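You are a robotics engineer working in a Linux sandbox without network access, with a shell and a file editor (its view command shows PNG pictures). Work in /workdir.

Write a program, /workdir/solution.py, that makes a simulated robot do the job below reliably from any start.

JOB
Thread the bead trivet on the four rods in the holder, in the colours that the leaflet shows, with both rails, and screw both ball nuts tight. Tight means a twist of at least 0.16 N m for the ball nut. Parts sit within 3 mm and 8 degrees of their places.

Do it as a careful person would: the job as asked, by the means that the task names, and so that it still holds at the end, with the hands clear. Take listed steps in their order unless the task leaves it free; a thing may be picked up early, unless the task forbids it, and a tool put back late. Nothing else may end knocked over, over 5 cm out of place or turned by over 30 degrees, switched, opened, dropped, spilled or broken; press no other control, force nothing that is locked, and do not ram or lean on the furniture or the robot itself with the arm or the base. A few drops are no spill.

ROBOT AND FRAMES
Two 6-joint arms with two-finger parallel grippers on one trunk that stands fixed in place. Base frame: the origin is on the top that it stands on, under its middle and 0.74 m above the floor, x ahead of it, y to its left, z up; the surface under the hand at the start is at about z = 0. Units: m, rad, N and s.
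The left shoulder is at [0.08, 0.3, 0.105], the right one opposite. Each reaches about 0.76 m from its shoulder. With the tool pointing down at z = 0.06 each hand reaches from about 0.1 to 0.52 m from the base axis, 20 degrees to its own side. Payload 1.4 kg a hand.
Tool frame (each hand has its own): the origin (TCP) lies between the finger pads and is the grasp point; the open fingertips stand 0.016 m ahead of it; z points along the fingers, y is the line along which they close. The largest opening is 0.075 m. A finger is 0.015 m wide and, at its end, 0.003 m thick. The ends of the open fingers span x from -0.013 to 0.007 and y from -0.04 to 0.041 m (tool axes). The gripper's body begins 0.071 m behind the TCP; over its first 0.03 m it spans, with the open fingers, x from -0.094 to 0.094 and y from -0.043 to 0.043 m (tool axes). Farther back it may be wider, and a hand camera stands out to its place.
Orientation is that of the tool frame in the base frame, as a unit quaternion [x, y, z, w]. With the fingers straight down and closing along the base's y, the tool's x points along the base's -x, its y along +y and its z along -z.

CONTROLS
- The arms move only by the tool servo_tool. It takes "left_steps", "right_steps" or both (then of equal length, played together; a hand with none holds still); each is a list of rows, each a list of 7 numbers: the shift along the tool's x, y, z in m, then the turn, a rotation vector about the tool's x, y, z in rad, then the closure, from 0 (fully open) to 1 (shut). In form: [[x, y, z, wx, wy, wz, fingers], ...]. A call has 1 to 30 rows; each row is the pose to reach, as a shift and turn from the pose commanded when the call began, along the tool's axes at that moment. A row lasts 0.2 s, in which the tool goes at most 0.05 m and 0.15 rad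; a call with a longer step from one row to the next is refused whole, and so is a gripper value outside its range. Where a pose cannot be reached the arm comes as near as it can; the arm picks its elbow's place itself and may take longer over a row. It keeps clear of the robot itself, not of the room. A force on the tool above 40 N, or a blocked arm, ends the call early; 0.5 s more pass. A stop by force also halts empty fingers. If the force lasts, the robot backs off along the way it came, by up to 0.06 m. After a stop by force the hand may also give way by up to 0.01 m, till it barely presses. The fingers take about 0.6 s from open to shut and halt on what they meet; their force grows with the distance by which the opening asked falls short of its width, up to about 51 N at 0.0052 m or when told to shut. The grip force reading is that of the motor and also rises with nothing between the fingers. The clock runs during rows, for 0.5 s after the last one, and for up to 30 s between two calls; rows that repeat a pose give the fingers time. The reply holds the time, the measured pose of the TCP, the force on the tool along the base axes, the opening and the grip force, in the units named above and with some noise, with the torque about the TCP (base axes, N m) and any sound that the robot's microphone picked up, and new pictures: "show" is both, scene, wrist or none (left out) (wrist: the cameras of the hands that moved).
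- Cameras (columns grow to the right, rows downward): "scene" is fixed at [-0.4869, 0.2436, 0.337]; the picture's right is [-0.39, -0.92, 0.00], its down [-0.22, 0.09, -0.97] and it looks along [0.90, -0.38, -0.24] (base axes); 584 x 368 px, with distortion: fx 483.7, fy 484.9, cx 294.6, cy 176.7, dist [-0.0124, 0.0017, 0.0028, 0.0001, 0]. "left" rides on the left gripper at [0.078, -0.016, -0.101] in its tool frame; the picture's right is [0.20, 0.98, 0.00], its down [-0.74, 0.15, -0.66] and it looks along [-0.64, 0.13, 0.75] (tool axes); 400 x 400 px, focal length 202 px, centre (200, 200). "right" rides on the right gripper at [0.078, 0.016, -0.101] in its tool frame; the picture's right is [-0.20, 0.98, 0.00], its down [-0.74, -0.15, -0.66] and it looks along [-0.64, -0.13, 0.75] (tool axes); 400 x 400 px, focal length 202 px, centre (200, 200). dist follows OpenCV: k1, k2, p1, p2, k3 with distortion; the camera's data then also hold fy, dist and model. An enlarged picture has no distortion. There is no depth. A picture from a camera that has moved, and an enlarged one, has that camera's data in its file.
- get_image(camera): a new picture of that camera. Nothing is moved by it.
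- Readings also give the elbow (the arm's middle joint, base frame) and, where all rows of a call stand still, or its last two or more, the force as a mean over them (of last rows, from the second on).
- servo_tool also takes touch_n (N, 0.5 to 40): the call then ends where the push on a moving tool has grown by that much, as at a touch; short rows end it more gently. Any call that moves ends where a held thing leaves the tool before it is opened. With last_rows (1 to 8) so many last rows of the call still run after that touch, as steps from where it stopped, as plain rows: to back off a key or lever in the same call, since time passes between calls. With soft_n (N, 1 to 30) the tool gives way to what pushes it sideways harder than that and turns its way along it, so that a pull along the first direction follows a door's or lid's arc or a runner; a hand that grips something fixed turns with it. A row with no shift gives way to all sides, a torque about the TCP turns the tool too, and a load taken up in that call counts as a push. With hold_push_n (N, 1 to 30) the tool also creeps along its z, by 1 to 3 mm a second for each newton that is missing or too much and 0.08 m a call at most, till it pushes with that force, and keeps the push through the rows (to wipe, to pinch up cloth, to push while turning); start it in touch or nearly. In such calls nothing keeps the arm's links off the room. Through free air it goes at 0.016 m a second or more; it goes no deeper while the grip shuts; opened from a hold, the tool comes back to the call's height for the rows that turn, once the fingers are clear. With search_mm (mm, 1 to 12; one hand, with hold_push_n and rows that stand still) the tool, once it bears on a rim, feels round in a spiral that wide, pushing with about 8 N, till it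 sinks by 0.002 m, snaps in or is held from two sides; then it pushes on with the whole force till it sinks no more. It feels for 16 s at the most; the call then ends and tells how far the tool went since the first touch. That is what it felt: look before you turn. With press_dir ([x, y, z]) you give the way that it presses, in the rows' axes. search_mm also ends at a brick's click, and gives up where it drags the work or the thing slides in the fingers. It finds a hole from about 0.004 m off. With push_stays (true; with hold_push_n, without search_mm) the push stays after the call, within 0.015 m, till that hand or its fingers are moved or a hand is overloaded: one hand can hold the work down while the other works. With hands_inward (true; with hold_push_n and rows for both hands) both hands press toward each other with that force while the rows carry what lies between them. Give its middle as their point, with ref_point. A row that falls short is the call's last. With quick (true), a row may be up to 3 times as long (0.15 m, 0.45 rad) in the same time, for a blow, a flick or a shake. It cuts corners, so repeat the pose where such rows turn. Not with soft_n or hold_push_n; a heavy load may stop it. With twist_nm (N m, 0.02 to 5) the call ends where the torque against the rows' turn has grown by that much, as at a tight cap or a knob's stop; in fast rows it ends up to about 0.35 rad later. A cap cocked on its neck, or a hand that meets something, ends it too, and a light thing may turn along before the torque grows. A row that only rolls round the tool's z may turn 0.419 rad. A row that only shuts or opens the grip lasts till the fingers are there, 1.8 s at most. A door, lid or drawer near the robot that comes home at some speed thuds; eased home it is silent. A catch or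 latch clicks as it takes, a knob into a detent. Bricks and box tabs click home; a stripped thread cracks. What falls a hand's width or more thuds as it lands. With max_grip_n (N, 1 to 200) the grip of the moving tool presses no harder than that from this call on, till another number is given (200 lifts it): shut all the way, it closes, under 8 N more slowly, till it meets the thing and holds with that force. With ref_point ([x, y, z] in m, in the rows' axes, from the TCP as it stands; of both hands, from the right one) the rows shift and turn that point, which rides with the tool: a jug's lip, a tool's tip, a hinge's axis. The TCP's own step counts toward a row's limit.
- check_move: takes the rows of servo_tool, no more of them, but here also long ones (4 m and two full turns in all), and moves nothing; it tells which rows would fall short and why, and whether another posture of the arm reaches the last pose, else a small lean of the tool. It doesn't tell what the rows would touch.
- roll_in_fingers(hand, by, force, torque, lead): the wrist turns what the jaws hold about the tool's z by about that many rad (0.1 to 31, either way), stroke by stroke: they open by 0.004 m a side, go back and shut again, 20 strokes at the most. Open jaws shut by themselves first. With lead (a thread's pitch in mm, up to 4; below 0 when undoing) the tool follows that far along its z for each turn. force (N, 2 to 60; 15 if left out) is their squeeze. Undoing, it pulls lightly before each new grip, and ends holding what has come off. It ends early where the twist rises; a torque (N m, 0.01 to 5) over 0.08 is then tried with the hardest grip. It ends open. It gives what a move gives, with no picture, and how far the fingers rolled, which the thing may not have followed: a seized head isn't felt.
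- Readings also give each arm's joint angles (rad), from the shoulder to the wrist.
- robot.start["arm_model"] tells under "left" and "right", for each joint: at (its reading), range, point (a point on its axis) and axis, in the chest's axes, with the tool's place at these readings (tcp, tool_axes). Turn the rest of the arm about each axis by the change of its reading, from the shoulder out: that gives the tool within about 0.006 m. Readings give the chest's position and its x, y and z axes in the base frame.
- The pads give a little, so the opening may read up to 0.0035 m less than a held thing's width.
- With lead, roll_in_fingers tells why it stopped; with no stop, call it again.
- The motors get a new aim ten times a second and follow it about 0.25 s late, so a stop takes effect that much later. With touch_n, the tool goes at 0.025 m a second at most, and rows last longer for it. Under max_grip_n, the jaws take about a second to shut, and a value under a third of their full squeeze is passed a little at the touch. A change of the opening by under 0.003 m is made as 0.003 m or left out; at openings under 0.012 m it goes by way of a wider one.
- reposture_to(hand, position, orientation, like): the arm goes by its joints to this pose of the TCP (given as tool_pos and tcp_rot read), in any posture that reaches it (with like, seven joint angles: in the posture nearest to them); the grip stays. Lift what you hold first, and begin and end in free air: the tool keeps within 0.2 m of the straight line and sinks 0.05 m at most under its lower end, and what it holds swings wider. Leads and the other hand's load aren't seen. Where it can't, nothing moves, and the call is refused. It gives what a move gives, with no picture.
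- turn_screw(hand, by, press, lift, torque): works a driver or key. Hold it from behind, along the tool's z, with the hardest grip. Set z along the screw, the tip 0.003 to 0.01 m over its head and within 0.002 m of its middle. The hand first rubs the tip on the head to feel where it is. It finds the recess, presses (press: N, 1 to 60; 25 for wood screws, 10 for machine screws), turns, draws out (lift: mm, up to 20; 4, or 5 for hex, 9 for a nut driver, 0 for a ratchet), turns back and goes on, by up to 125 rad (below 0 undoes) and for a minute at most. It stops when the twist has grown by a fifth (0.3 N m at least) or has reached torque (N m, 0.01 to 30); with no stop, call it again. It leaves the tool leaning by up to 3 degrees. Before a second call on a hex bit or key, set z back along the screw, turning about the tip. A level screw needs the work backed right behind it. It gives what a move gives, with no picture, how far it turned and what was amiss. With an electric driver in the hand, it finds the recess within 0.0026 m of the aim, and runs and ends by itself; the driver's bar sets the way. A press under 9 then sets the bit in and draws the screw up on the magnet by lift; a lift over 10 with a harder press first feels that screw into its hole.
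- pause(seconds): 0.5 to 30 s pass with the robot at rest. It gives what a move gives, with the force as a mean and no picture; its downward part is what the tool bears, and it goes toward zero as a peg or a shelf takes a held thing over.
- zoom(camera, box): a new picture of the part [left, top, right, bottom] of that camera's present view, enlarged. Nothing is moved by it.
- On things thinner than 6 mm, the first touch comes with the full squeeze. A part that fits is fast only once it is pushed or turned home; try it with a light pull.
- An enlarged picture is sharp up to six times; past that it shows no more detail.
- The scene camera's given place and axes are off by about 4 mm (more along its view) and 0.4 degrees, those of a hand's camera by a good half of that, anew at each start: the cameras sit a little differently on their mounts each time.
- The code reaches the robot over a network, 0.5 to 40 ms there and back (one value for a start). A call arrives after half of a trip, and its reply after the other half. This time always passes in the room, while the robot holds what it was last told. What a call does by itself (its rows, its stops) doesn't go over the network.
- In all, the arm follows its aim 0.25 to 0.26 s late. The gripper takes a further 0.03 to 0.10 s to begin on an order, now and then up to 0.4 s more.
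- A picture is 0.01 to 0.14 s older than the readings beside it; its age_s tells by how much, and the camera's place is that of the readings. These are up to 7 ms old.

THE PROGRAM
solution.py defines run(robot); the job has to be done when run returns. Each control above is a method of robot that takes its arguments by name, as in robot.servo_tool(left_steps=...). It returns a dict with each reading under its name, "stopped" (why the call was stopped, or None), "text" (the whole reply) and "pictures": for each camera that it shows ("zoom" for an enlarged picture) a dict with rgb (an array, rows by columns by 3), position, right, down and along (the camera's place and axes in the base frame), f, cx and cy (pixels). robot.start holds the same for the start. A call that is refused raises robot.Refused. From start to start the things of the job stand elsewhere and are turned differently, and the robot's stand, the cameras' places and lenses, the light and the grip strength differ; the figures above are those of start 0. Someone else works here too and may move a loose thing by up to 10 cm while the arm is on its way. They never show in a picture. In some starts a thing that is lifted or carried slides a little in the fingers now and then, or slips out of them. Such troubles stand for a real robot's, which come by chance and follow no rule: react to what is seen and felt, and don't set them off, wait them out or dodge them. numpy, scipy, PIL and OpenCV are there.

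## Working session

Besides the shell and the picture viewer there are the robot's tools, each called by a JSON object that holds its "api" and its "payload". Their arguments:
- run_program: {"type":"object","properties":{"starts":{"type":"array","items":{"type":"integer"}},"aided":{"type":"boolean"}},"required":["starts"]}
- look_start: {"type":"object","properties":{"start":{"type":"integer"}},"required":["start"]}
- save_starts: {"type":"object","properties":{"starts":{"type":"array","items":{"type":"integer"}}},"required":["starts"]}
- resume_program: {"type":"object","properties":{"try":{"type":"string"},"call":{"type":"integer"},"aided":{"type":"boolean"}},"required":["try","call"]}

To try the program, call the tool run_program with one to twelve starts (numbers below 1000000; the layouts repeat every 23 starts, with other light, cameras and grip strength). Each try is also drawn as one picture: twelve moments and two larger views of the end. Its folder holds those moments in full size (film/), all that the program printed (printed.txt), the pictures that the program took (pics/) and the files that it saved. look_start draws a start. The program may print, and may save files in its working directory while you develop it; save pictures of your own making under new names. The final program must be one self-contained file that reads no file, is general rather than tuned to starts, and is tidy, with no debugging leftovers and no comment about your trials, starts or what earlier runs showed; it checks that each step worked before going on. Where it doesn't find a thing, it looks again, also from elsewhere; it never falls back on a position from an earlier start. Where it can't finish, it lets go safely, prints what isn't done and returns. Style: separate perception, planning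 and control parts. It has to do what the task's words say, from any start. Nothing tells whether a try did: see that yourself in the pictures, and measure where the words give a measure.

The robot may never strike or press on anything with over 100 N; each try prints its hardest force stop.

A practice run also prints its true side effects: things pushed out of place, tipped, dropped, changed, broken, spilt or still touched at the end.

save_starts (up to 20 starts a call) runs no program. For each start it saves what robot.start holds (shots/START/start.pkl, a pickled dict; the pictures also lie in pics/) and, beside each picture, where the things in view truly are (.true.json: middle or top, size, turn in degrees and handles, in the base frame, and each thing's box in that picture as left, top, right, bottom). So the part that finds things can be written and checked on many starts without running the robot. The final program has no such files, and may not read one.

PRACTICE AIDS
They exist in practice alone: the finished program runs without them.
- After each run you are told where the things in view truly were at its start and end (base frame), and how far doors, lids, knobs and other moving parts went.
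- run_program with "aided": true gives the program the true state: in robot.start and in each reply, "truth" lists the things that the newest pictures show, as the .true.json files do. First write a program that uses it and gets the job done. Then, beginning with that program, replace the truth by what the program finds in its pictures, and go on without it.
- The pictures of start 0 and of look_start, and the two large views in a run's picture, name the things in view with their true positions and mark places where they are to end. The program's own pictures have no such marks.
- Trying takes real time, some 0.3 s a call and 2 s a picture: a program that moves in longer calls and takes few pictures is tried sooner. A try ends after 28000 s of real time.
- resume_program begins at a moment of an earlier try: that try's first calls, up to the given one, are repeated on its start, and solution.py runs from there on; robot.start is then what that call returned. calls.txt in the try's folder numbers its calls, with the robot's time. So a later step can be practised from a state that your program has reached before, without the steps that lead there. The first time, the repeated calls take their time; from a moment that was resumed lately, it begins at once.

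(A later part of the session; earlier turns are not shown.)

```bash
cd /workdir && cat src/20_view.py src/22_balls.py src/24_calibrate.py
```

```text
# ======================================================================================
# Perception
# ======================================================================================

class Calibration:
    """Where an arm's tool and camera truly are, given what its joints read.

    The values are an offset for each joint, a twist of the tool and a shift of the arm's foot."""

    SPREAD = np.r_[0.02, 0.015, 0.02, np.full(3, 0.05), np.full(3, 0.006), np.full(3, 0.001), 0.008, 0.005, 0.003]

    def __init__(self, chain, mount):
        self.chain, self.nominal_mount, self.mount = chain, mount, mount
        self.values = np.zeros(len(self.SPREAD))

    def tool(self, q, values=None):
        v = self.values if values is None else values
        return shifted(nudged(self.chain.forward(q + v[:6]), v[6:12]), v[12:])

    def camera(self, q, values=None):
        return self.tool(q, values) @ self.mount

    def joints(self, pose):
        """The joint readings at which the tool truly has this pose."""
        v = self.values
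        return self.chain.solve(shifted(pose, -v[12:]) @ inverse(nudged(np.eye(4), v[6:12]))) - v[:6]


def camera_pose(picture):
    axes = np.column_stack([picture["right"], picture["down"], picture["along"]])
    return frame(Rotation.from_matrix(axes).as_matrix(), picture["position"])


def tint(rgb):
    """Two numbers that tell a colour whatever its shade: red over green and blue over green."""
    return np.log((rgb[..., [0, 2]] + 0.04) / (rgb[..., 1:2] + 0.04))


class View:
    """One picture of a hand camera, with the pose from which it was taken."""

    def __init__(self, picture, calibration, opening):
        self.calibration = calibration
        self.focal, self.middle = picture["f"], np.array([picture["cx"], picture["cy"]])
        self.joints = calibration.chain.solve(camera_pose(picture) @ inverse(calibration.nominal_mount))
        self.pose, self.opening = calibration.camera(self.joints), opening
        self.rgb = picture["rgb"].astype(np.float32) / 255
        self.lab = cv2.cvtColor(self.rgb, cv2.COLOR_RGB2Lab) * np.float32([0.5, 1, 1])
        self.size = np.array(self.rgb.shape[1::-1])
        self.clear = np.ones(self.rgb.shape[:2], np.uint8)
        for piece in gripper_pieces(opening):
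            self.cover(self.clear, carry(inverse(calibration.mount), piece), 0.012)

    @cached_property
    def surfaces(self):
        """How much each pixel looks like wood, like the table and like paper."""
        red, blue = np.moveaxis(tint(cv2.GaussianBlur(self.rgb, (0, 0), 0.7)), -1, 0)
        wood = np.clip((red - 0.3 * blue - 0.13) / 0.1, 0, 1) * (blue < 0.08)
        green = np.clip((-0.5 * (red + blue) - 0.03) / 0.04, 0, 1) * np.clip((0.1 - red) / 0.06, 0, 1)
        paper = (1 - wood) * (1 - green) * np.clip((self.rgb[..., 1] - 0.25) / 0.15, 0, 1)
        return np.dstack([wood, green * (1 - wood), paper]).astype(np.float32)

    def hide(self, points):
        """Takes what a convex body of the base frame covers out of the usable picture."""
        self.cover(self.clear, carry(inverse(self.pose), points))

    def cover(self, mask, points, margin=0.0):
        """Blanks the outline of a convex body, given in the camera's frame, in a mask."""
        points = points[points[:, 2] > 0.005]
        if len(points) > 2:
            hull = cv2.convexHull(np.round(self.pixels(points) - 0.5).astype(np.int32))
            cv2.fillConvexPoly(mask, hull, 0)
            if margin:
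                cv2.polylines(mask, [hull], True, 0, int(2 * margin * self.focal) + 1)

    def rays(self, pixels):
        flat = (np.asarray(pixels) - self.middle) / self.focal
        return unit(np.concatenate([flat, np.ones(flat.shape[:-1] + (1,))], -1))

    def pixels(self, points):
        """Where points of the camera's frame appear."""
        return points[..., :2] / np.maximum(points[..., 2:], 1e-4) * self.focal + self.middle

    def project(self, points):
        """Where points of the base frame appear."""
        return self.pixels(carry(inverse(self.pose), points))

    def ground(self, rays, height):
        """Where rays meet a level plane, and how far away."""
        rays = rays @ self.pose[:3, :3].T
        distance = (height - self.pose[2, 3]) / np.minimum(rays[..., 2], -1e-3)
        return self.pose[:3, 3] + rays * distance[..., None], distance

    def sample(self, image, pixels, border=cv2.BORDER_REPLICATE):
        flat = (pixels.reshape(-1, 2) - 0.5).astype(np.float32)
        padded = np.resize(flat, (len(flat) // 1024 + 1, 1024, 2))
        values = cv2.remap(image, padded, None, cv2.INTER_LINEAR, borderMode=border)
        return values.reshape((-1,) + image.shape[2:])[:len(flat)].reshape(pixels.shape[:-1] + image.shape[2:])

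    def shows(self, pixels):
        return self.sample(self.clear, pixels, cv2.BORDER_CONSTANT) > 0

    def grid(self, step):
        return np.stack(np.meshgrid(*(np.arange(step / 2, n, step) for n in self.size)), -1)


def crest(profiles, middle, reach):
    """Offset from the middle and height of each profile's highest point within reach of it."""
    window = profiles[:, middle - reach:middle + reach + 1]
    peak = np.clip(window.argmax(1), 1, 2 * reach - 1)
    before, top, after = (window[np.arange(len(window)), peak + k] for k in (-1, 0, 1))
    fine = np.clip((after - before) / np.maximum(2 * (2 * top - before - after), 1e-9), -1, 1)
    return peak - reach + fine, top


# ---------------------------------------------------------------- beads and ball nuts

BEARINGS, SIZES = 64, np.linspace(0.4, 1.6, 97)
LOOKS = [("pink", [0.88, 0.3, -0.35], [0.11, 0.09, 0.12]), ("purple", [0.35, 0.6, -0.47], [0.09, 0.12, 0.12]),
         ("teal", [-0.75, 0.0, -0.25], [0.16, 0.06, 0.12]), ("nut", [0.33, -0.28, -0.42], [0.08, 0.07, 0.07]),
         ("cream", [0.07, -0.22, -0.06], [0.05, 0.07, 0.06]), ("cream", [0.13, -0.31, -0.22], [0.04, 0.045, 0.06]),
         ("", [0.3, -0.52, -0.17], [0.06, 0.08, 0.08])]


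@dataclass(eq=False)
class Ball:
    """The round outline of a bead or nut in one view."""
    view: View
    ray: np.ndarray
    angle: float
    support: float
    kind: str

    @property
    def radius(self):
        return NUT_RADIUS if self.kind == "nut" else BEAD_RADIUS

    @property
    def height(self):
        return NUT_DEPTH if self.kind == "nut" else TRAY_HEIGHT + BEAD_HEIGHT / 2

    @property
    def local(self):
        """The middle in the camera's frame, as the outline's size gives it."""
        return self.ray * self.radius / np.sin(self.angle)

    @property
    def place(self):
        """The middle in the base frame, if the ball lies on the table or on a tray."""
        return self.view.ground(self.ray, self.height)[0]

    @property
    def distance(self):
        return self.view.ground(self.ray, self.height)[1]

    @property
    def excess(self):
        """How much larger the outline is than that of such a ball lying there, as a share."""
        return np.sin(self.angle) * self.distance / self.radius - 1


def cone(ray, angles, count):
    """Directions round rays: an axis of `count` bearings, then one for the angles."""
    first = unit(np.cross(ray, [0.0, 1.0, 0.0]))
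    across = ring(count) @ np.stack([first, np.cross(ray, first)], -2)
    angles = np.asarray(angles)[..., None, :, None]
    return np.cos(angles) * ray[..., None, None, :] + np.sin(angles) * across[..., None, :], across


def outline_edges(view, ray, angle):
    """Edge strength round a guessed outline by bearing and size, and how far each bearing counts."""
    directions, across = cone(ray, angle * SIZES, BEARINGS)
    pixels = view.pixels(directions)
    colours = view.sample(view.lab, pixels)
    blur, modes = (0.6, max(1.2, 40 / (view.focal * angle)), 0), ("wrap", "nearest", "nearest")
    radial, around = (np.linalg.norm(ndimage.gaussian_filter(colours, blur, order, mode=modes), axis=2)
                      for order in ((0, 1, 0), (1, 0, 0)))
    radial, around = radial / (SIZES[1] - SIZES[0]), around * BEARINGS / (2 * np.pi)
    lit = np.clip(1.2 + 2.5 * across @ view.pose[2, :3], 0.1, 1.0)
    return radial, around, lit, view.shows(pixels[:, len(SIZES) // 2]), across


def fit_outline(view, ray, angle, reach=0.36, growth=0.2):
    """Fits a ball's outline near a guessed one; its lit upper side counts most."""
    design, bearings = np.c_[ring(BEARINGS), np.ones(BEARINGS)], np.arange(BEARINGS)
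    for spread in ((reach, growth), (0.09, 0.06), None, None):
        radial, around, lit, seen, across = outline_edges(view, ray, angle)
        if (lit * seen).sum() < 12:
            return None
        if spread:
            shifts, sizes = np.linspace(-1, 1, 15) * spread[0], 1 + np.linspace(-1, 1, 11) * spread[1]
            tries = np.array(np.meshgrid(shifts, shifts, sizes)).reshape(3, -1).T
            votes = np.sqrt(np.maximum(radial - 1.5 * around, 0)) * (lit * seen)[:, None]
            cells = np.clip(np.round((tries @ design.T - SIZES[0]) / (SIZES[1] - SIZES[0])), 0, len(SIZES) - 1)
            answer = tries[votes[bearings, cells.astype(int)].sum(1).argmax()]
        else:
            offsets, strength = crest(radial, len(SIZES) // 2, 8)
            sizes = 1 + offsets * (SIZES[1] - SIZES[0])
            trust = lit * seen * np.minimum(strength / np.percentile(strength[seen], 70), 1.0)
            answer = np.array([0.0, 0.0, 1.0])
            for scale in (0.04, 0.03, 0.02, 0.02):
                weights = trust / (1 + ((sizes - design @ answer) / scale) ** 2)
                answer = np.linalg.lstsq(design * weights[:, None], sizes * weights, rcond=None)[0]
        ray = unit(ray + angle * (answer[0] * across[0] + answer[1] * across[BEARINGS // 4]))
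        angle = angle * np.clip(answer[2], 0.7, 1.3)
    fitting = np.abs(sizes - design @ answer) < 0.025 + 0.25 / (angle * view.focal)
    fitting &= around[:, len(SIZES) // 2] < 0.3 * strength
    support = (fitting * lit * seen).sum() / max((lit * seen).sum(), 0.7 * lit.sum())
    return Ball(view, ray, angle, support, name_colour(ball_colour(view, ray, angle)))


def name_colour(rgb, dimness=1.0):
    """The kind of part that has this colour, or "" if none has; with dimness, its brightness counts less."""
    look = np.r_[tint(rgb), 0.3 * np.log(rgb[1] + 0.04)]
    gap, kind = min((np.linalg.norm((look - usual) / spread / [1, 1, dimness]), kind) for kind, usual, spread in LOOKS)
    return kind if gap < 4.5 else ""


def ball_colour(view, ray, angle):
    pixels = view.pixels(cone(ray, angle * np.array([0.35, 0.55, 0.75]), 16)[0]).reshape(-1, 2)
    seen = view.shows(pixels)
    return np.median(view.sample(view.rgb, pixels[seen] if seen.sum() > 8 else pixels), 0)


def find_balls(view, scales=(0.85, 1.0, 1.18)):
    """Outlines of everything in the view that looks like a ball of a bead's size on the table."""
    step = max(2, int(view.focal / 130))
    grid = view.grid(step)
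    rays = view.rays(grid)
    distance = view.ground(rays, BEAD_RADIUS)[1]
    likely = (distance < 0.75) & view.shows(grid)
    smooth = cv2.GaussianBlur(view.lab, (0, 0), 0.4 * step)
    scores = np.zeros((len(scales),) + likely.shape)
    for score, scale in zip(scores, scales):
        angles = (scale * BEAD_RADIUS / distance[likely])[:, None] * [0.65, 1.35]
        colours = view.sample(smooth, view.pixels(cone(rays[likely], angles, 12)[0]))
        inside = np.median(colours[:, :, 0], 1, keepdims=True)
        contrast = np.sort(np.linalg.norm(colours[:, :, 1] - inside, axis=2), 1)
        mottle = np.sort(np.linalg.norm(colours[:, :, 0] - inside, axis=2), 1)
        score[likely] = contrast[:, 1:5].mean(1) - mottle[:, 6:9].mean(1)
    best = scores.max(0)
    peaks = np.argwhere((best == ndimage.maximum_filter(best, 7)) & (best > 2.0))
    balls = []
    for row, column in sorted(map(tuple, peaks), key=lambda at: -best[at])[:40]:
        angle = scales[scores[:, row, column].argmax()] * BEAD_RADIUS / distance[row, column]
        ray = rays[row, column]
        if name_colour(ball_colour(view, ray, angle)) and all(angle_between(ray, b.ray) > angle for b in balls):
            ball = fit_outline(view, ray, angle)
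            if ball and ball.kind and ball.support > 0.62:
                balls.append(ball)
    return balls


# ---------------------------------------------------------------- self-calibration on fingertips and beads

def find_mount(views):
    """Where the camera sits on the hand, from the tips of the fingers: all that stays dark in every view."""
    view, nominal = views[0], views[0].calibration.nominal_mount
    brightest = np.sort([v.lab[..., 0] for v in views], 0)[-2]
    steps = np.arange(-10, 10, 0.125)
    tips, rays = np.array([FINGERTIP * [1, sign, 1] + [0, sign * view.opening / 2, 0] for sign in (-1, 1)]), []
    for tip in tips:
        end, root = view.pixels(carry(inverse(nominal), [tip, tip - [0.005, 0, 0.01]]))
        ahead = unit(end - root)
        grid = end + steps[:, None, None] * ahead + steps[:, None] * ahead[::-1] * [1, -1]
        patch = view.sample(brightest, grid)
        dark = patch < (np.percentile(patch, 3) + np.percentile(patch, 70)) / 2
        length = np.argmin(np.r_[dark.sum(1) > 8, False])
        if not 16 < length < len(steps):
            return nominal
        rays.append(nominal[:3, :3] @ view.rays(grid[length - 12:length][dark[length - 12:length]].mean(0)))
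    across = np.eye(3) - np.einsum("ni,nj->nij", rays, rays)
    place = np.linalg.solve(across.sum(0), np.einsum("nij,nj->i", across, tips))
    return frame(nominal[:3, :3], place) if np.linalg.norm(place - nominal[:3, 3]) < 0.012 else nominal


def group(balls, gap):
    """Sorts sightings into one list for each ball, the nearest sighting first."""
    groups = []
    for ball in sorted(balls, key=lambda b: b.distance):
        fitting = [g for g in groups if g[0].kind == ball.kind and all(b.view is not ball.view for b in g)]
        gaps = [np.linalg.norm(g[0].place - ball.place) for g in fitting]
        if gaps and min(gaps) < gap:
            fitting[int(np.argmin(gaps))].append(ball)
        else:
            groups.append([ball])
    return groups


def rough_turn(calibration, beads):
    """The offsets of the wrist joints under which sightings from different postures coincide best."""
    views = list({id(b.view): b.view for b in beads}.values())
    joints, view_of = np.array([v.joints for v in views]), [views.index(b.view) for b in beads]
    rays = np.array([b.ray for b in beads])
    ranges = np.array([np.linalg.norm(b.local) for b in beads])
    kinds = np.array([b.kind for b in beads])
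    apart = cdist(joints[view_of], joints[view_of]) > 0.1
    first, second = np.nonzero(np.triu(apart & (kinds[:, None] == kinds)))
    steps = np.radians(np.arange(-7.5, 7.6, 1.25))
    turns = np.array(np.meshgrid(steps, steps, steps)).reshape(3, -1).T
    cameras = (calibration.chain.forward(joints + np.c_[0 * turns, turns][:, None]) @ calibration.mount)[:, view_of]
    origins, directions = cameras[..., :3, 3], (cameras[..., :3, :3] @ rays[:, :, None])[..., 0]
    distances = (beads[0].height - origins[..., 2]) / np.minimum(directions[..., 2], -1e-3)
    places = origins + directions * distances[..., None]
    sized = 1 / (1 + ((distances / ranges - 1) / 0.06) ** 2)
    gaps = np.linalg.norm(places[:, first] - places[:, second], axis=2) / (ranges[first] + ranges[second])
    score = (np.exp(-0.5 * (gaps / 0.015) ** 2) * sized[:, first] * sized[:, second]).sum(1) + sized.sum(1)
    return turns[score.argmax()]


def adjust(calibrations, tracks):
    """Refines the calibrations together with the places of the beads; returns the misfit in rad."""
    sightings = [(ball, k) for k, track in enumerate(tracks) for ball in track]
    views = list({id(ball.view): ball.view for ball, _ in sightings}.values())
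    view_of = np.array([views.index(ball.view) for ball, _ in sightings])
    track_of = np.array([k for _, k in sightings])
    rays, angles = np.array([b.ray for b, _ in sightings]), np.array([b.angle for b, _ in sightings])
    places, joints = np.array([track[0].place for track in tracks]), np.array([v.joints for v in views])
    owner = np.array([calibrations.index(v.calibration) for v in views])
    count = len(calibrations) * len(Calibration.SPREAD)

    def misfit(x):
        values = x[:count].reshape(len(calibrations), -1) * Calibration.SPREAD
        cameras = np.array([c.camera(joints, v) for c, v in zip(calibrations, values)])
        cameras = cameras[owner, np.arange(len(views))][view_of]
        beads = places + np.c_[x[count:].reshape(-1, 2) * 0.01, np.zeros(len(places))]
        local = np.einsum("nji,nj->ni", cameras[:, :3, :3], beads[track_of] - cameras[:, :3, 3])
        size = np.sin(angles) * np.linalg.norm(local, axis=1) / BEAD_RADIUS - 1
        errors = np.r_[(unit(local) - rays).ravel() / 0.003, (size + 0.03) / 0.05]
        return np.r_[errors / (1 + errors ** 2 / 4) ** 0.25, x[:count]]

    start = np.r_[np.ravel([c.values / c.SPREAD for c in calibrations]), np.zeros(2 * len(tracks))]
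    answer = least_squares(misfit, start, max_nfev=12)
    for calibration, values in zip(calibrations, answer.x[:count].reshape(len(calibrations), -1)):
        calibration.values = values * calibration.SPREAD
    return 0.003 * np.median(np.linalg.norm(answer.fun[:rays.size].reshape(-1, 3), axis=1))


def common_shift(first, second):
    """The shift that lays most beads of the second list on beads of their colour in the first."""
    shifts = np.array([a.place - b.place for a in first for b in second if a.kind == b.kind] + [np.zeros(3)])
    shifts = shifts[np.linalg.norm(shifts, axis=1) < 0.06]
    votes = np.exp(-0.5 * (np.linalg.norm(shifts[:, None] - shifts, axis=2) / 0.01) ** 2)
    best = votes[votes.sum(1).argmax()]
    return best @ shifts / best.sum()


def calibrate(calibrations, balls):
    """Finds how both arms err from beads seen in several postures; returns the misfit in rad."""
    def tracks(sightings, gap, least=2):
        for ball in sightings:
            ball.view.pose = ball.view.calibration.camera(ball.view.joints)
        usable = [b for b in sightings if abs(b.excess) < 0.15 and b.distance < 0.65]
        return [track for track in group(usable, gap) if len(track) >= least]

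    beads, maps = [b for b in balls if b.kind in COLOURS], []
    for calibration in calibrations:
        own = [b for b in beads if b.view.calibration is calibration]
        if len(own) < 8:
            return np.inf
        calibration.values = np.r_[np.zeros(3), rough_turn(calibration, own), np.zeros(9)]
        found = tracks(own, 0.022)
        if len(found) < 3:
            return np.inf
        adjust([calibration], found)
        maps.append([track[0] for track in tracks(own, 0.022, 1)])
    shift = common_shift(*maps)
    calibrations[0].values[12:] -= shift / 2
    calibrations[1].values[12:] += shift / 2
    adjust(calibrations, tracks(beads, 0.022))
    return adjust(calibrations, tracks(beads, 0.018))
```

```bash
cd /workdir && cat src/26_patterns.py src/27_axes.py src/27_leaflet.py src/29_looks.py
```

```text
# ---------------------------------------------------------------- finding holder, rails and leaflet

WOOD, TABLE, PAPER = range(3)


@dataclass
class Pattern:
    """What a standing thing looks like: groups of probes, each with the surface it should show.

    A probe is one point or several, of which one has to show that surface."""
    groups: list
    anchor: np.ndarray
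    period: float

    def match(self, view, poses, stride=1):
        score, placed = 1.0, inverse(view.pose) @ poses
        for surface, probes in self.groups:
            probes = probes[::stride]
            pixels = view.pixels(carry(placed, probes.reshape(-1, 3))).reshape(len(poses), len(probes), -1, 2)
            seen = view.shows(pixels).all(2)
            shown = view.sample(np.ascontiguousarray(view.surfaces[..., surface]), pixels).max(2)
            score = score * (shown * seen).sum(1) / np.maximum(seen.sum(1), 0.85 * len(probes))
        return score

    def search(self, view, count=3, reach=0.85):
        """The best standing places in one view, as (score, pose)."""
        grid = view.grid(2)
        grid = grid[(view.sample(view.surfaces, grid)[..., WOOD] > 0.7) & view.shows(grid)]
        places, distance = view.ground(view.rays(grid), self.anchor[2])
        places = np.unique(np.round(places[distance < reach, :2] / 0.008), axis=0) * 0.008
        yaws = np.arange(0, self.period, np.radians(10))
        tries = np.c_[np.repeat(places, len(yaws), 0), np.tile(yaws, len(places))]
        if not len(tries):
            return []
        tries = tries[np.argsort(-self.match(view, self.poses(tries), 3))[:400]]
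        scores, found = self.match(view, self.poses(tries)), []
        while len(found) < count and scores.max() > 0.15:
            best = tries[scores.argmax()]
            scores[np.linalg.norm(tries[:, :2] - best[:2], axis=1) < 0.05] = 0
            for step in (1.0, 0.5, 0.25):
                near = best + step * np.array([0.005, 0.005, 0.05]) * (np.indices((5, 5, 5)).reshape(3, -1).T - 2)
                weights = self.match(view, self.poses(near))
                best = np.average(near, 0, np.exp((weights - weights.max()) / 0.02))
            found.append((self.match(view, self.poses(best[None]))[0], self.poses(best)))
        return found

    def poses(self, tries):
        return level_frame(*np.moveaxis(tries, -1, 0)) @ frame(None, -self.anchor * [1, 1, 0])


def block_pattern(size, top, inset):
    """A wooden block on the table."""
    length, width = size[0] / 2, size[1] / 2
    along = np.linspace(-1, 1, 12)

    def round_it(x, y):
        return np.stack([np.stack(np.broadcast_arrays(x, y, z), -1) for z in (-0.004, top + 0.004)], 1)

    inside = np.stack([along * (length - 0.006), (width - inset) * (-1) ** np.arange(12), 0 * along + size[2] * 0.6], -1)
    sides = [round_it(along * length, sign * (width + 0.007)) for sign in (-1, 1)]
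    ends = round_it(np.repeat([-1, 1], 3) * (length + 0.011), np.tile([0, -0.7, 0.7], 2) * width)
    return Pattern([(WOOD, inside[:, None]), (TABLE, sides[0]), (TABLE, sides[1]), (TABLE, ends)],
                   np.array([0, 0, size[2] * 0.6]), np.pi)


def leaflet_pattern():
    """The sheet's lower half: two drawings on white paper, with the table before it."""
    across = np.linspace(0.012, SHEET[0] - 0.012, 15)
    drawn = on_sheet(np.linspace(0.235, 0.39, 9), 0.044)
    blank = np.vstack([on_sheet(across, 0.012), on_sheet([0.19, 0.205, 0.06, 0.03], 0.044),
                       on_sheet([0.32, 0.35, 0.38], 0.075)])
    before = on_sheet(across, 0.0) - [0, 0.012, 0]
    return Pattern([(WOOD, drawn[:, None]), (PAPER, blank[:, None]), (TABLE, before[:, None])],
                   drawn.mean(0), 2 * np.pi)


RAIL_PATTERN = block_pattern(RAIL, RAIL[2], RAIL[1] / 2 - 0.003)
HOLDER_PATTERN = block_pattern(PLATE, PLATE[2] + 0.004, 0.008)
LEAFLET_PATTERN = leaflet_pattern()


def find_standing(pattern, views):
    """Places where the views show the pattern, as (weight of evidence, pose), the surest first."""
    found = [(score, np.linalg.norm(pose[:3, 3] - view.pose[:3, 3]), pose)
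             for view in views for score, pose in pattern.search(view) if score > 0.5]
    places = []
    for score, distance, pose in sorted(found, key=lambda f: f[1] / f[0] ** 2):
        same = [place for place in places if np.linalg.norm(place[1][:3, 3] - pose[:3, 3]) < 0.045]
        if same:
            same[0][0] += score ** 6
        else:
            places.append([score ** 6, pose])
    return sorted(map(tuple, places), key=lambda place: -place[0])


# ---------------------------------------------------------------- which way a ball's hole points

def spread_directions(count):
    height, turn = 1 - (2 * np.arange(count) + 1) / count, np.arange(count) * np.pi * (3 - np.sqrt(5))
    return np.c_[np.sqrt(1 - height ** 2)[:, None] * np.c_[np.cos(turn), np.sin(turn)], height]


DIRECTIONS = spread_directions(5000)


def outline_votes(view, kind, middle):
    """For each direction of the hole, how well the ball's drawn-out shape and flat ends fit its outline."""
    radius, stretch = width_of(kind) / 2, stretch_of(kind)
    heights = np.linspace(-middle_of(kind)[2], height_of(kind) - middle_of(kind)[2], 80)
    widths = np.sqrt(np.maximum(radius ** 2 - (heights / stretch) ** 2, 0.0))
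    slopes = np.linspace(-1, 1, 201)
    bulges = (np.outer(np.sqrt(1 - slopes ** 2), widths) + np.outer(slopes, heights)).max(1) - radius
    local = carry(inverse(view.pose), middle)
    ray, distance = unit(local), np.linalg.norm(local)
    steps = np.arange(-75, 76) * 0.00004
    directions, across = cone(ray, np.arcsin((radius + steps) / distance), BEARINGS)
    pixels = view.pixels(directions)
    colours = ndimage.gaussian_filter(view.sample(view.lab, pixels), (0.3, 3.0, 0), order=(0, 1, 0), mode="nearest")
    seen = view.shows(pixels[:, len(steps) // 2])
    found = crest(np.linalg.norm(colours, axis=2), len(steps) // 2, 68)[0][seen] * 0.00004
    normals = (across - ray * radius / distance)[seen] @ view.pose[:3, :3].T
    errors = found - np.interp(DIRECTIONS @ normals.T, slopes, bulges)
    design, weights = np.c_[ring(BEARINGS), np.ones(BEARINGS)][seen], np.ones_like(errors)
    for scale in (0.0006, 0.0003, 0.00015, 0.00015):
        normal = np.einsum("nb,bi,bj->nij", weights, design, design) + 0.01 * np.eye(3)
        left = errors - np.linalg.solve(normal, ((weights * errors) @ design)[..., None])[..., 0] @ design.T
        weights = 1 / (1 + (left / scale) ** 2)
    return weights.sum(1) / BEARINGS


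def mouth_votes(view, kind, middle):
    """For each direction of the hole, how much darker than its rim the picture is where its mouth would be."""
    sight = unit(view.pose[:3, 3] - middle)
    facing = DIRECTIONS @ sight
    ends = -DIRECTIONS if kind == "nut" else DIRECTIONS * np.sign(facing)[:, None]
    shade = np.log(cv2.GaussianBlur(view.rgb.max(2), (0, 0), 1.0) + 0.03)
    first = unit(np.cross(ends, sight + 1e-4))
    spokes = ring(16) @ np.stack([first, np.cross(ends, first)], -2)
    inside, rim = (view.sample(shade, view.project(middle + depth * ends[:, None] + radius * spokes))
                   for radius, depth in ((0.0027, 0.0102), (0.0045, 0.0105)))
    contrast = np.sort(np.tanh((rim - inside) / 0.25), 1)[:, :12].mean(1)
    return (contrast - 0.3) * np.clip((ends @ sight - 0.15) / 0.2, 0, 1)


def hole_axis(view, kind, pose):
    """The direction from a ball's underside to its top; in doubt, one near that of the given pose."""
    middle = carry(pose, middle_of(kind))
    votes = outline_votes(view, kind, middle) + mouth_votes(view, kind, middle)
    votes += 0.12 * np.clip((DIRECTIONS @ pose[:3, 2] - 0.5) / 0.3, 0, 1)
    near = DIRECTIONS @ DIRECTIONS[votes.argmax()] > 0.98
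    return unit(np.exp((votes[near] - votes.max()) / 0.03) @ DIRECTIONS[near])


def tipped(kind, pose, axis):
    """A ball's pose, turned about its middle till its hole points along the axis."""
    turn = rot(unit(np.cross(pose[:3, 2], axis)) * angle_between(pose[:3, 2], axis))
    return frame(turn @ pose[:3, :3], carry(pose, middle_of(kind))) @ frame(None, -middle_of(kind))


# ---------------------------------------------------------------- reading the leaflet

DRAWING = np.array([0.11, 0.0465])
DRAWN_ROWS, DRAWN_RAILS, DRAWN_NUTS = (-0.0179, -0.0079, 0.0079, 0.0174), (-0.027, -0.0011, 0.0246), 0.0349
INKS = {"pink": [0.9, 0.3], "purple": [0.25, 0.5], "teal": [-0.62, 0.04], "cream": [0.08, -0.26]}


def drawn(columns, heights):
    """Points of the drawing of the finished trivet, which is seen a little from the side."""
    column, height = (np.ravel(a) for a in np.meshgrid(columns, heights))
    return np.c_[column * 0.0122, height - column * 0.0016]


def read_drawing(view, leaflet):
    """How well the view shows the finished trivet, and how unlike each colour each of its beads is."""
    step, steps = 0.001, np.arange(-80, 81)
    pixels = view.project(carry(leaflet, on_sheet(DRAWING[0] + step * steps[:, None], DRAWING[1] + step * steps)))
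    picture, seen = cv2.GaussianBlur(view.sample(view.rgb, pixels), (0, 0), 1.0), view.shows(pixels)
    if seen.mean() < 0.4:
        return 0.0, None
    picture = picture / np.percentile(picture[seen], 75, axis=0)
    unlike = np.linalg.norm(tint(picture)[:, :, None] - np.array(list(INKS.values())), axis=3)
    red, blue = np.moveaxis(tint(picture), -1, 0)
    paper = np.clip((picture.min(2) - 0.6) / 0.2, 0, 1)
    wood = np.clip((red - 0.12) / 0.1, 0, 1) * np.clip(-blue / 0.08, 0, 1) * (picture[..., 1] < 0.55)
    ink = np.exp(-0.5 * (unlike.min(2) / 0.2) ** 2) * (1 - paper) * (1 - wood)
    columns = np.arange(4) - 1.5
    beads = drawn(columns, DRAWN_ROWS)
    probes = [(ink, beads), (wood, drawn(columns, DRAWN_RAILS)), (wood, drawn([-1.5, 1.5], DRAWN_NUTS)),
              (paper, np.vstack([drawn([-2.6, 2.7], DRAWN_ROWS), drawn([-0.4, 0.4], DRAWN_NUTS)]))]
    best = 0.0, None
    for scale, turn in itertools.product((0.94, 1.0, 1.06), (-0.06, 0.0, 0.06)):
        def cells(points):
            return np.round(points @ [[scale, turn], [-turn, scale]] / step).astype(int) + 45

        score = np.prod([np.mean([(image * seen)[i:i + 71, j:j + 71] for i, j in cells(points)], 0)
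                         for image, points in probes], 0)
        score = ndimage.uniform_filter(score, 3)
        if score.max() > best[0]:
            best = score.max(), unlike[tuple((cells(beads) + np.unravel_index(score.argmax(), score.shape)).T)]
    return best


def bead_colours(readings):
    """The colours of the sixteen beads, bottom row first, or None while the readings leave a doubt."""
    clear = [(score ** 4, unlike) for score, unlike in readings if score > 0.4]
    if not clear:
        return None
    unlike = sum(weight * unlike for weight, unlike in clear) / sum(weight for weight, _ in clear)
    choice, ranked = unlike.argmin(1), np.sort(unlike, 1)
    if (np.bincount(choice, minlength=4) != 4).any() or (ranked[:, 1] - ranked[:, 0]).min() < 0.1:
        return None
    return [list(INKS)[k] for k in choice]


# ---------------------------------------------------------------- parts and holder from close by

CELL = 0.01


def outline(kind, pose, view):
    """Points round a part as the view shows it."""
    if kind == "rail":
        return carry(pose, box_corners(RAIL + 0.001, -0.0005))
    return carry(pose, ball_edges(kind, carry(inverse(pose), view.pose[:3, 3]), 24)[:, :3])


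def fit_part(views, kind, pose, shift, turn=(0.0, 0.0, 0.0)):
    """The pose of a part that lies within about that shift and, for a rail, that turn of a guess."""
    spread = np.r_[np.multiply(turn, kind == "rail"), np.broadcast_to(shift, 3)]
    return fit_edges(views, partial(part_edges, kind), pose, spread)


def fit_holder(views, scene, doubt):
    """The holder's pose in the views; doubt is how far the rods' tips may be from where they were last seen."""
    spread = np.diag(np.r_[np.full(3, 1.5 * doubt + 0.002), np.full(3, doubt)])
    spread[3:, :3] = np.cross(ROD_TIPS.mean(0), spread[:3, :3].T).T
    return fit_edges(views, partial(holder_edges, scene.stack()), scene.holder, spread)


def colour_share(view, scene):
    """What share of the last threaded bead's place shows its colour; None if the place is out of sight."""
    *others, bead = scene.stack()
    eye = carry(inverse(scene.holder), view.pose[:3, 3])
    normals = DIRECTIONS[::10]
    normals = normals[(normals @ unit(eye - bead.middle) > 0.5) & (np.abs(normals[:, 2]) < 0.8)]
    points = bead.middle + BEAD_RADIUS * normals
    pixels = view.project(carry(scene.holder, points[~hidden(others, points, eye)]))
    pixels = pixels[view.shows(pixels)]
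    if len(pixels) < 15:
        return None
    return np.mean([name_colour(rgb, dimness=2.0) == bead.kind for rgb in view.sample(view.rgb, pixels)])


def bare_table(views):
    """The cells of the table round which the views show nothing but table."""
    axes = np.arange(0.0, 0.7, CELL), np.arange(-0.7, 0.7, CELL)
    cells = np.stack(np.meshgrid(*axes, [0.0], indexing="ij"), -1)[:, :, 0]
    green, total = np.zeros((2,) + cells.shape[:2])
    for view in views:
        pixels = view.project(cells)
        weight = view.shows(pixels) / np.linalg.norm(cells - view.pose[:3, 3], axis=-1) ** 4
        green, total = green + weight * view.sample(view.surfaces, pixels)[..., TABLE], total + weight
    return cells[ndimage.distance_transform_edt(green > 0.6 * total) > 3][:, :2]
```

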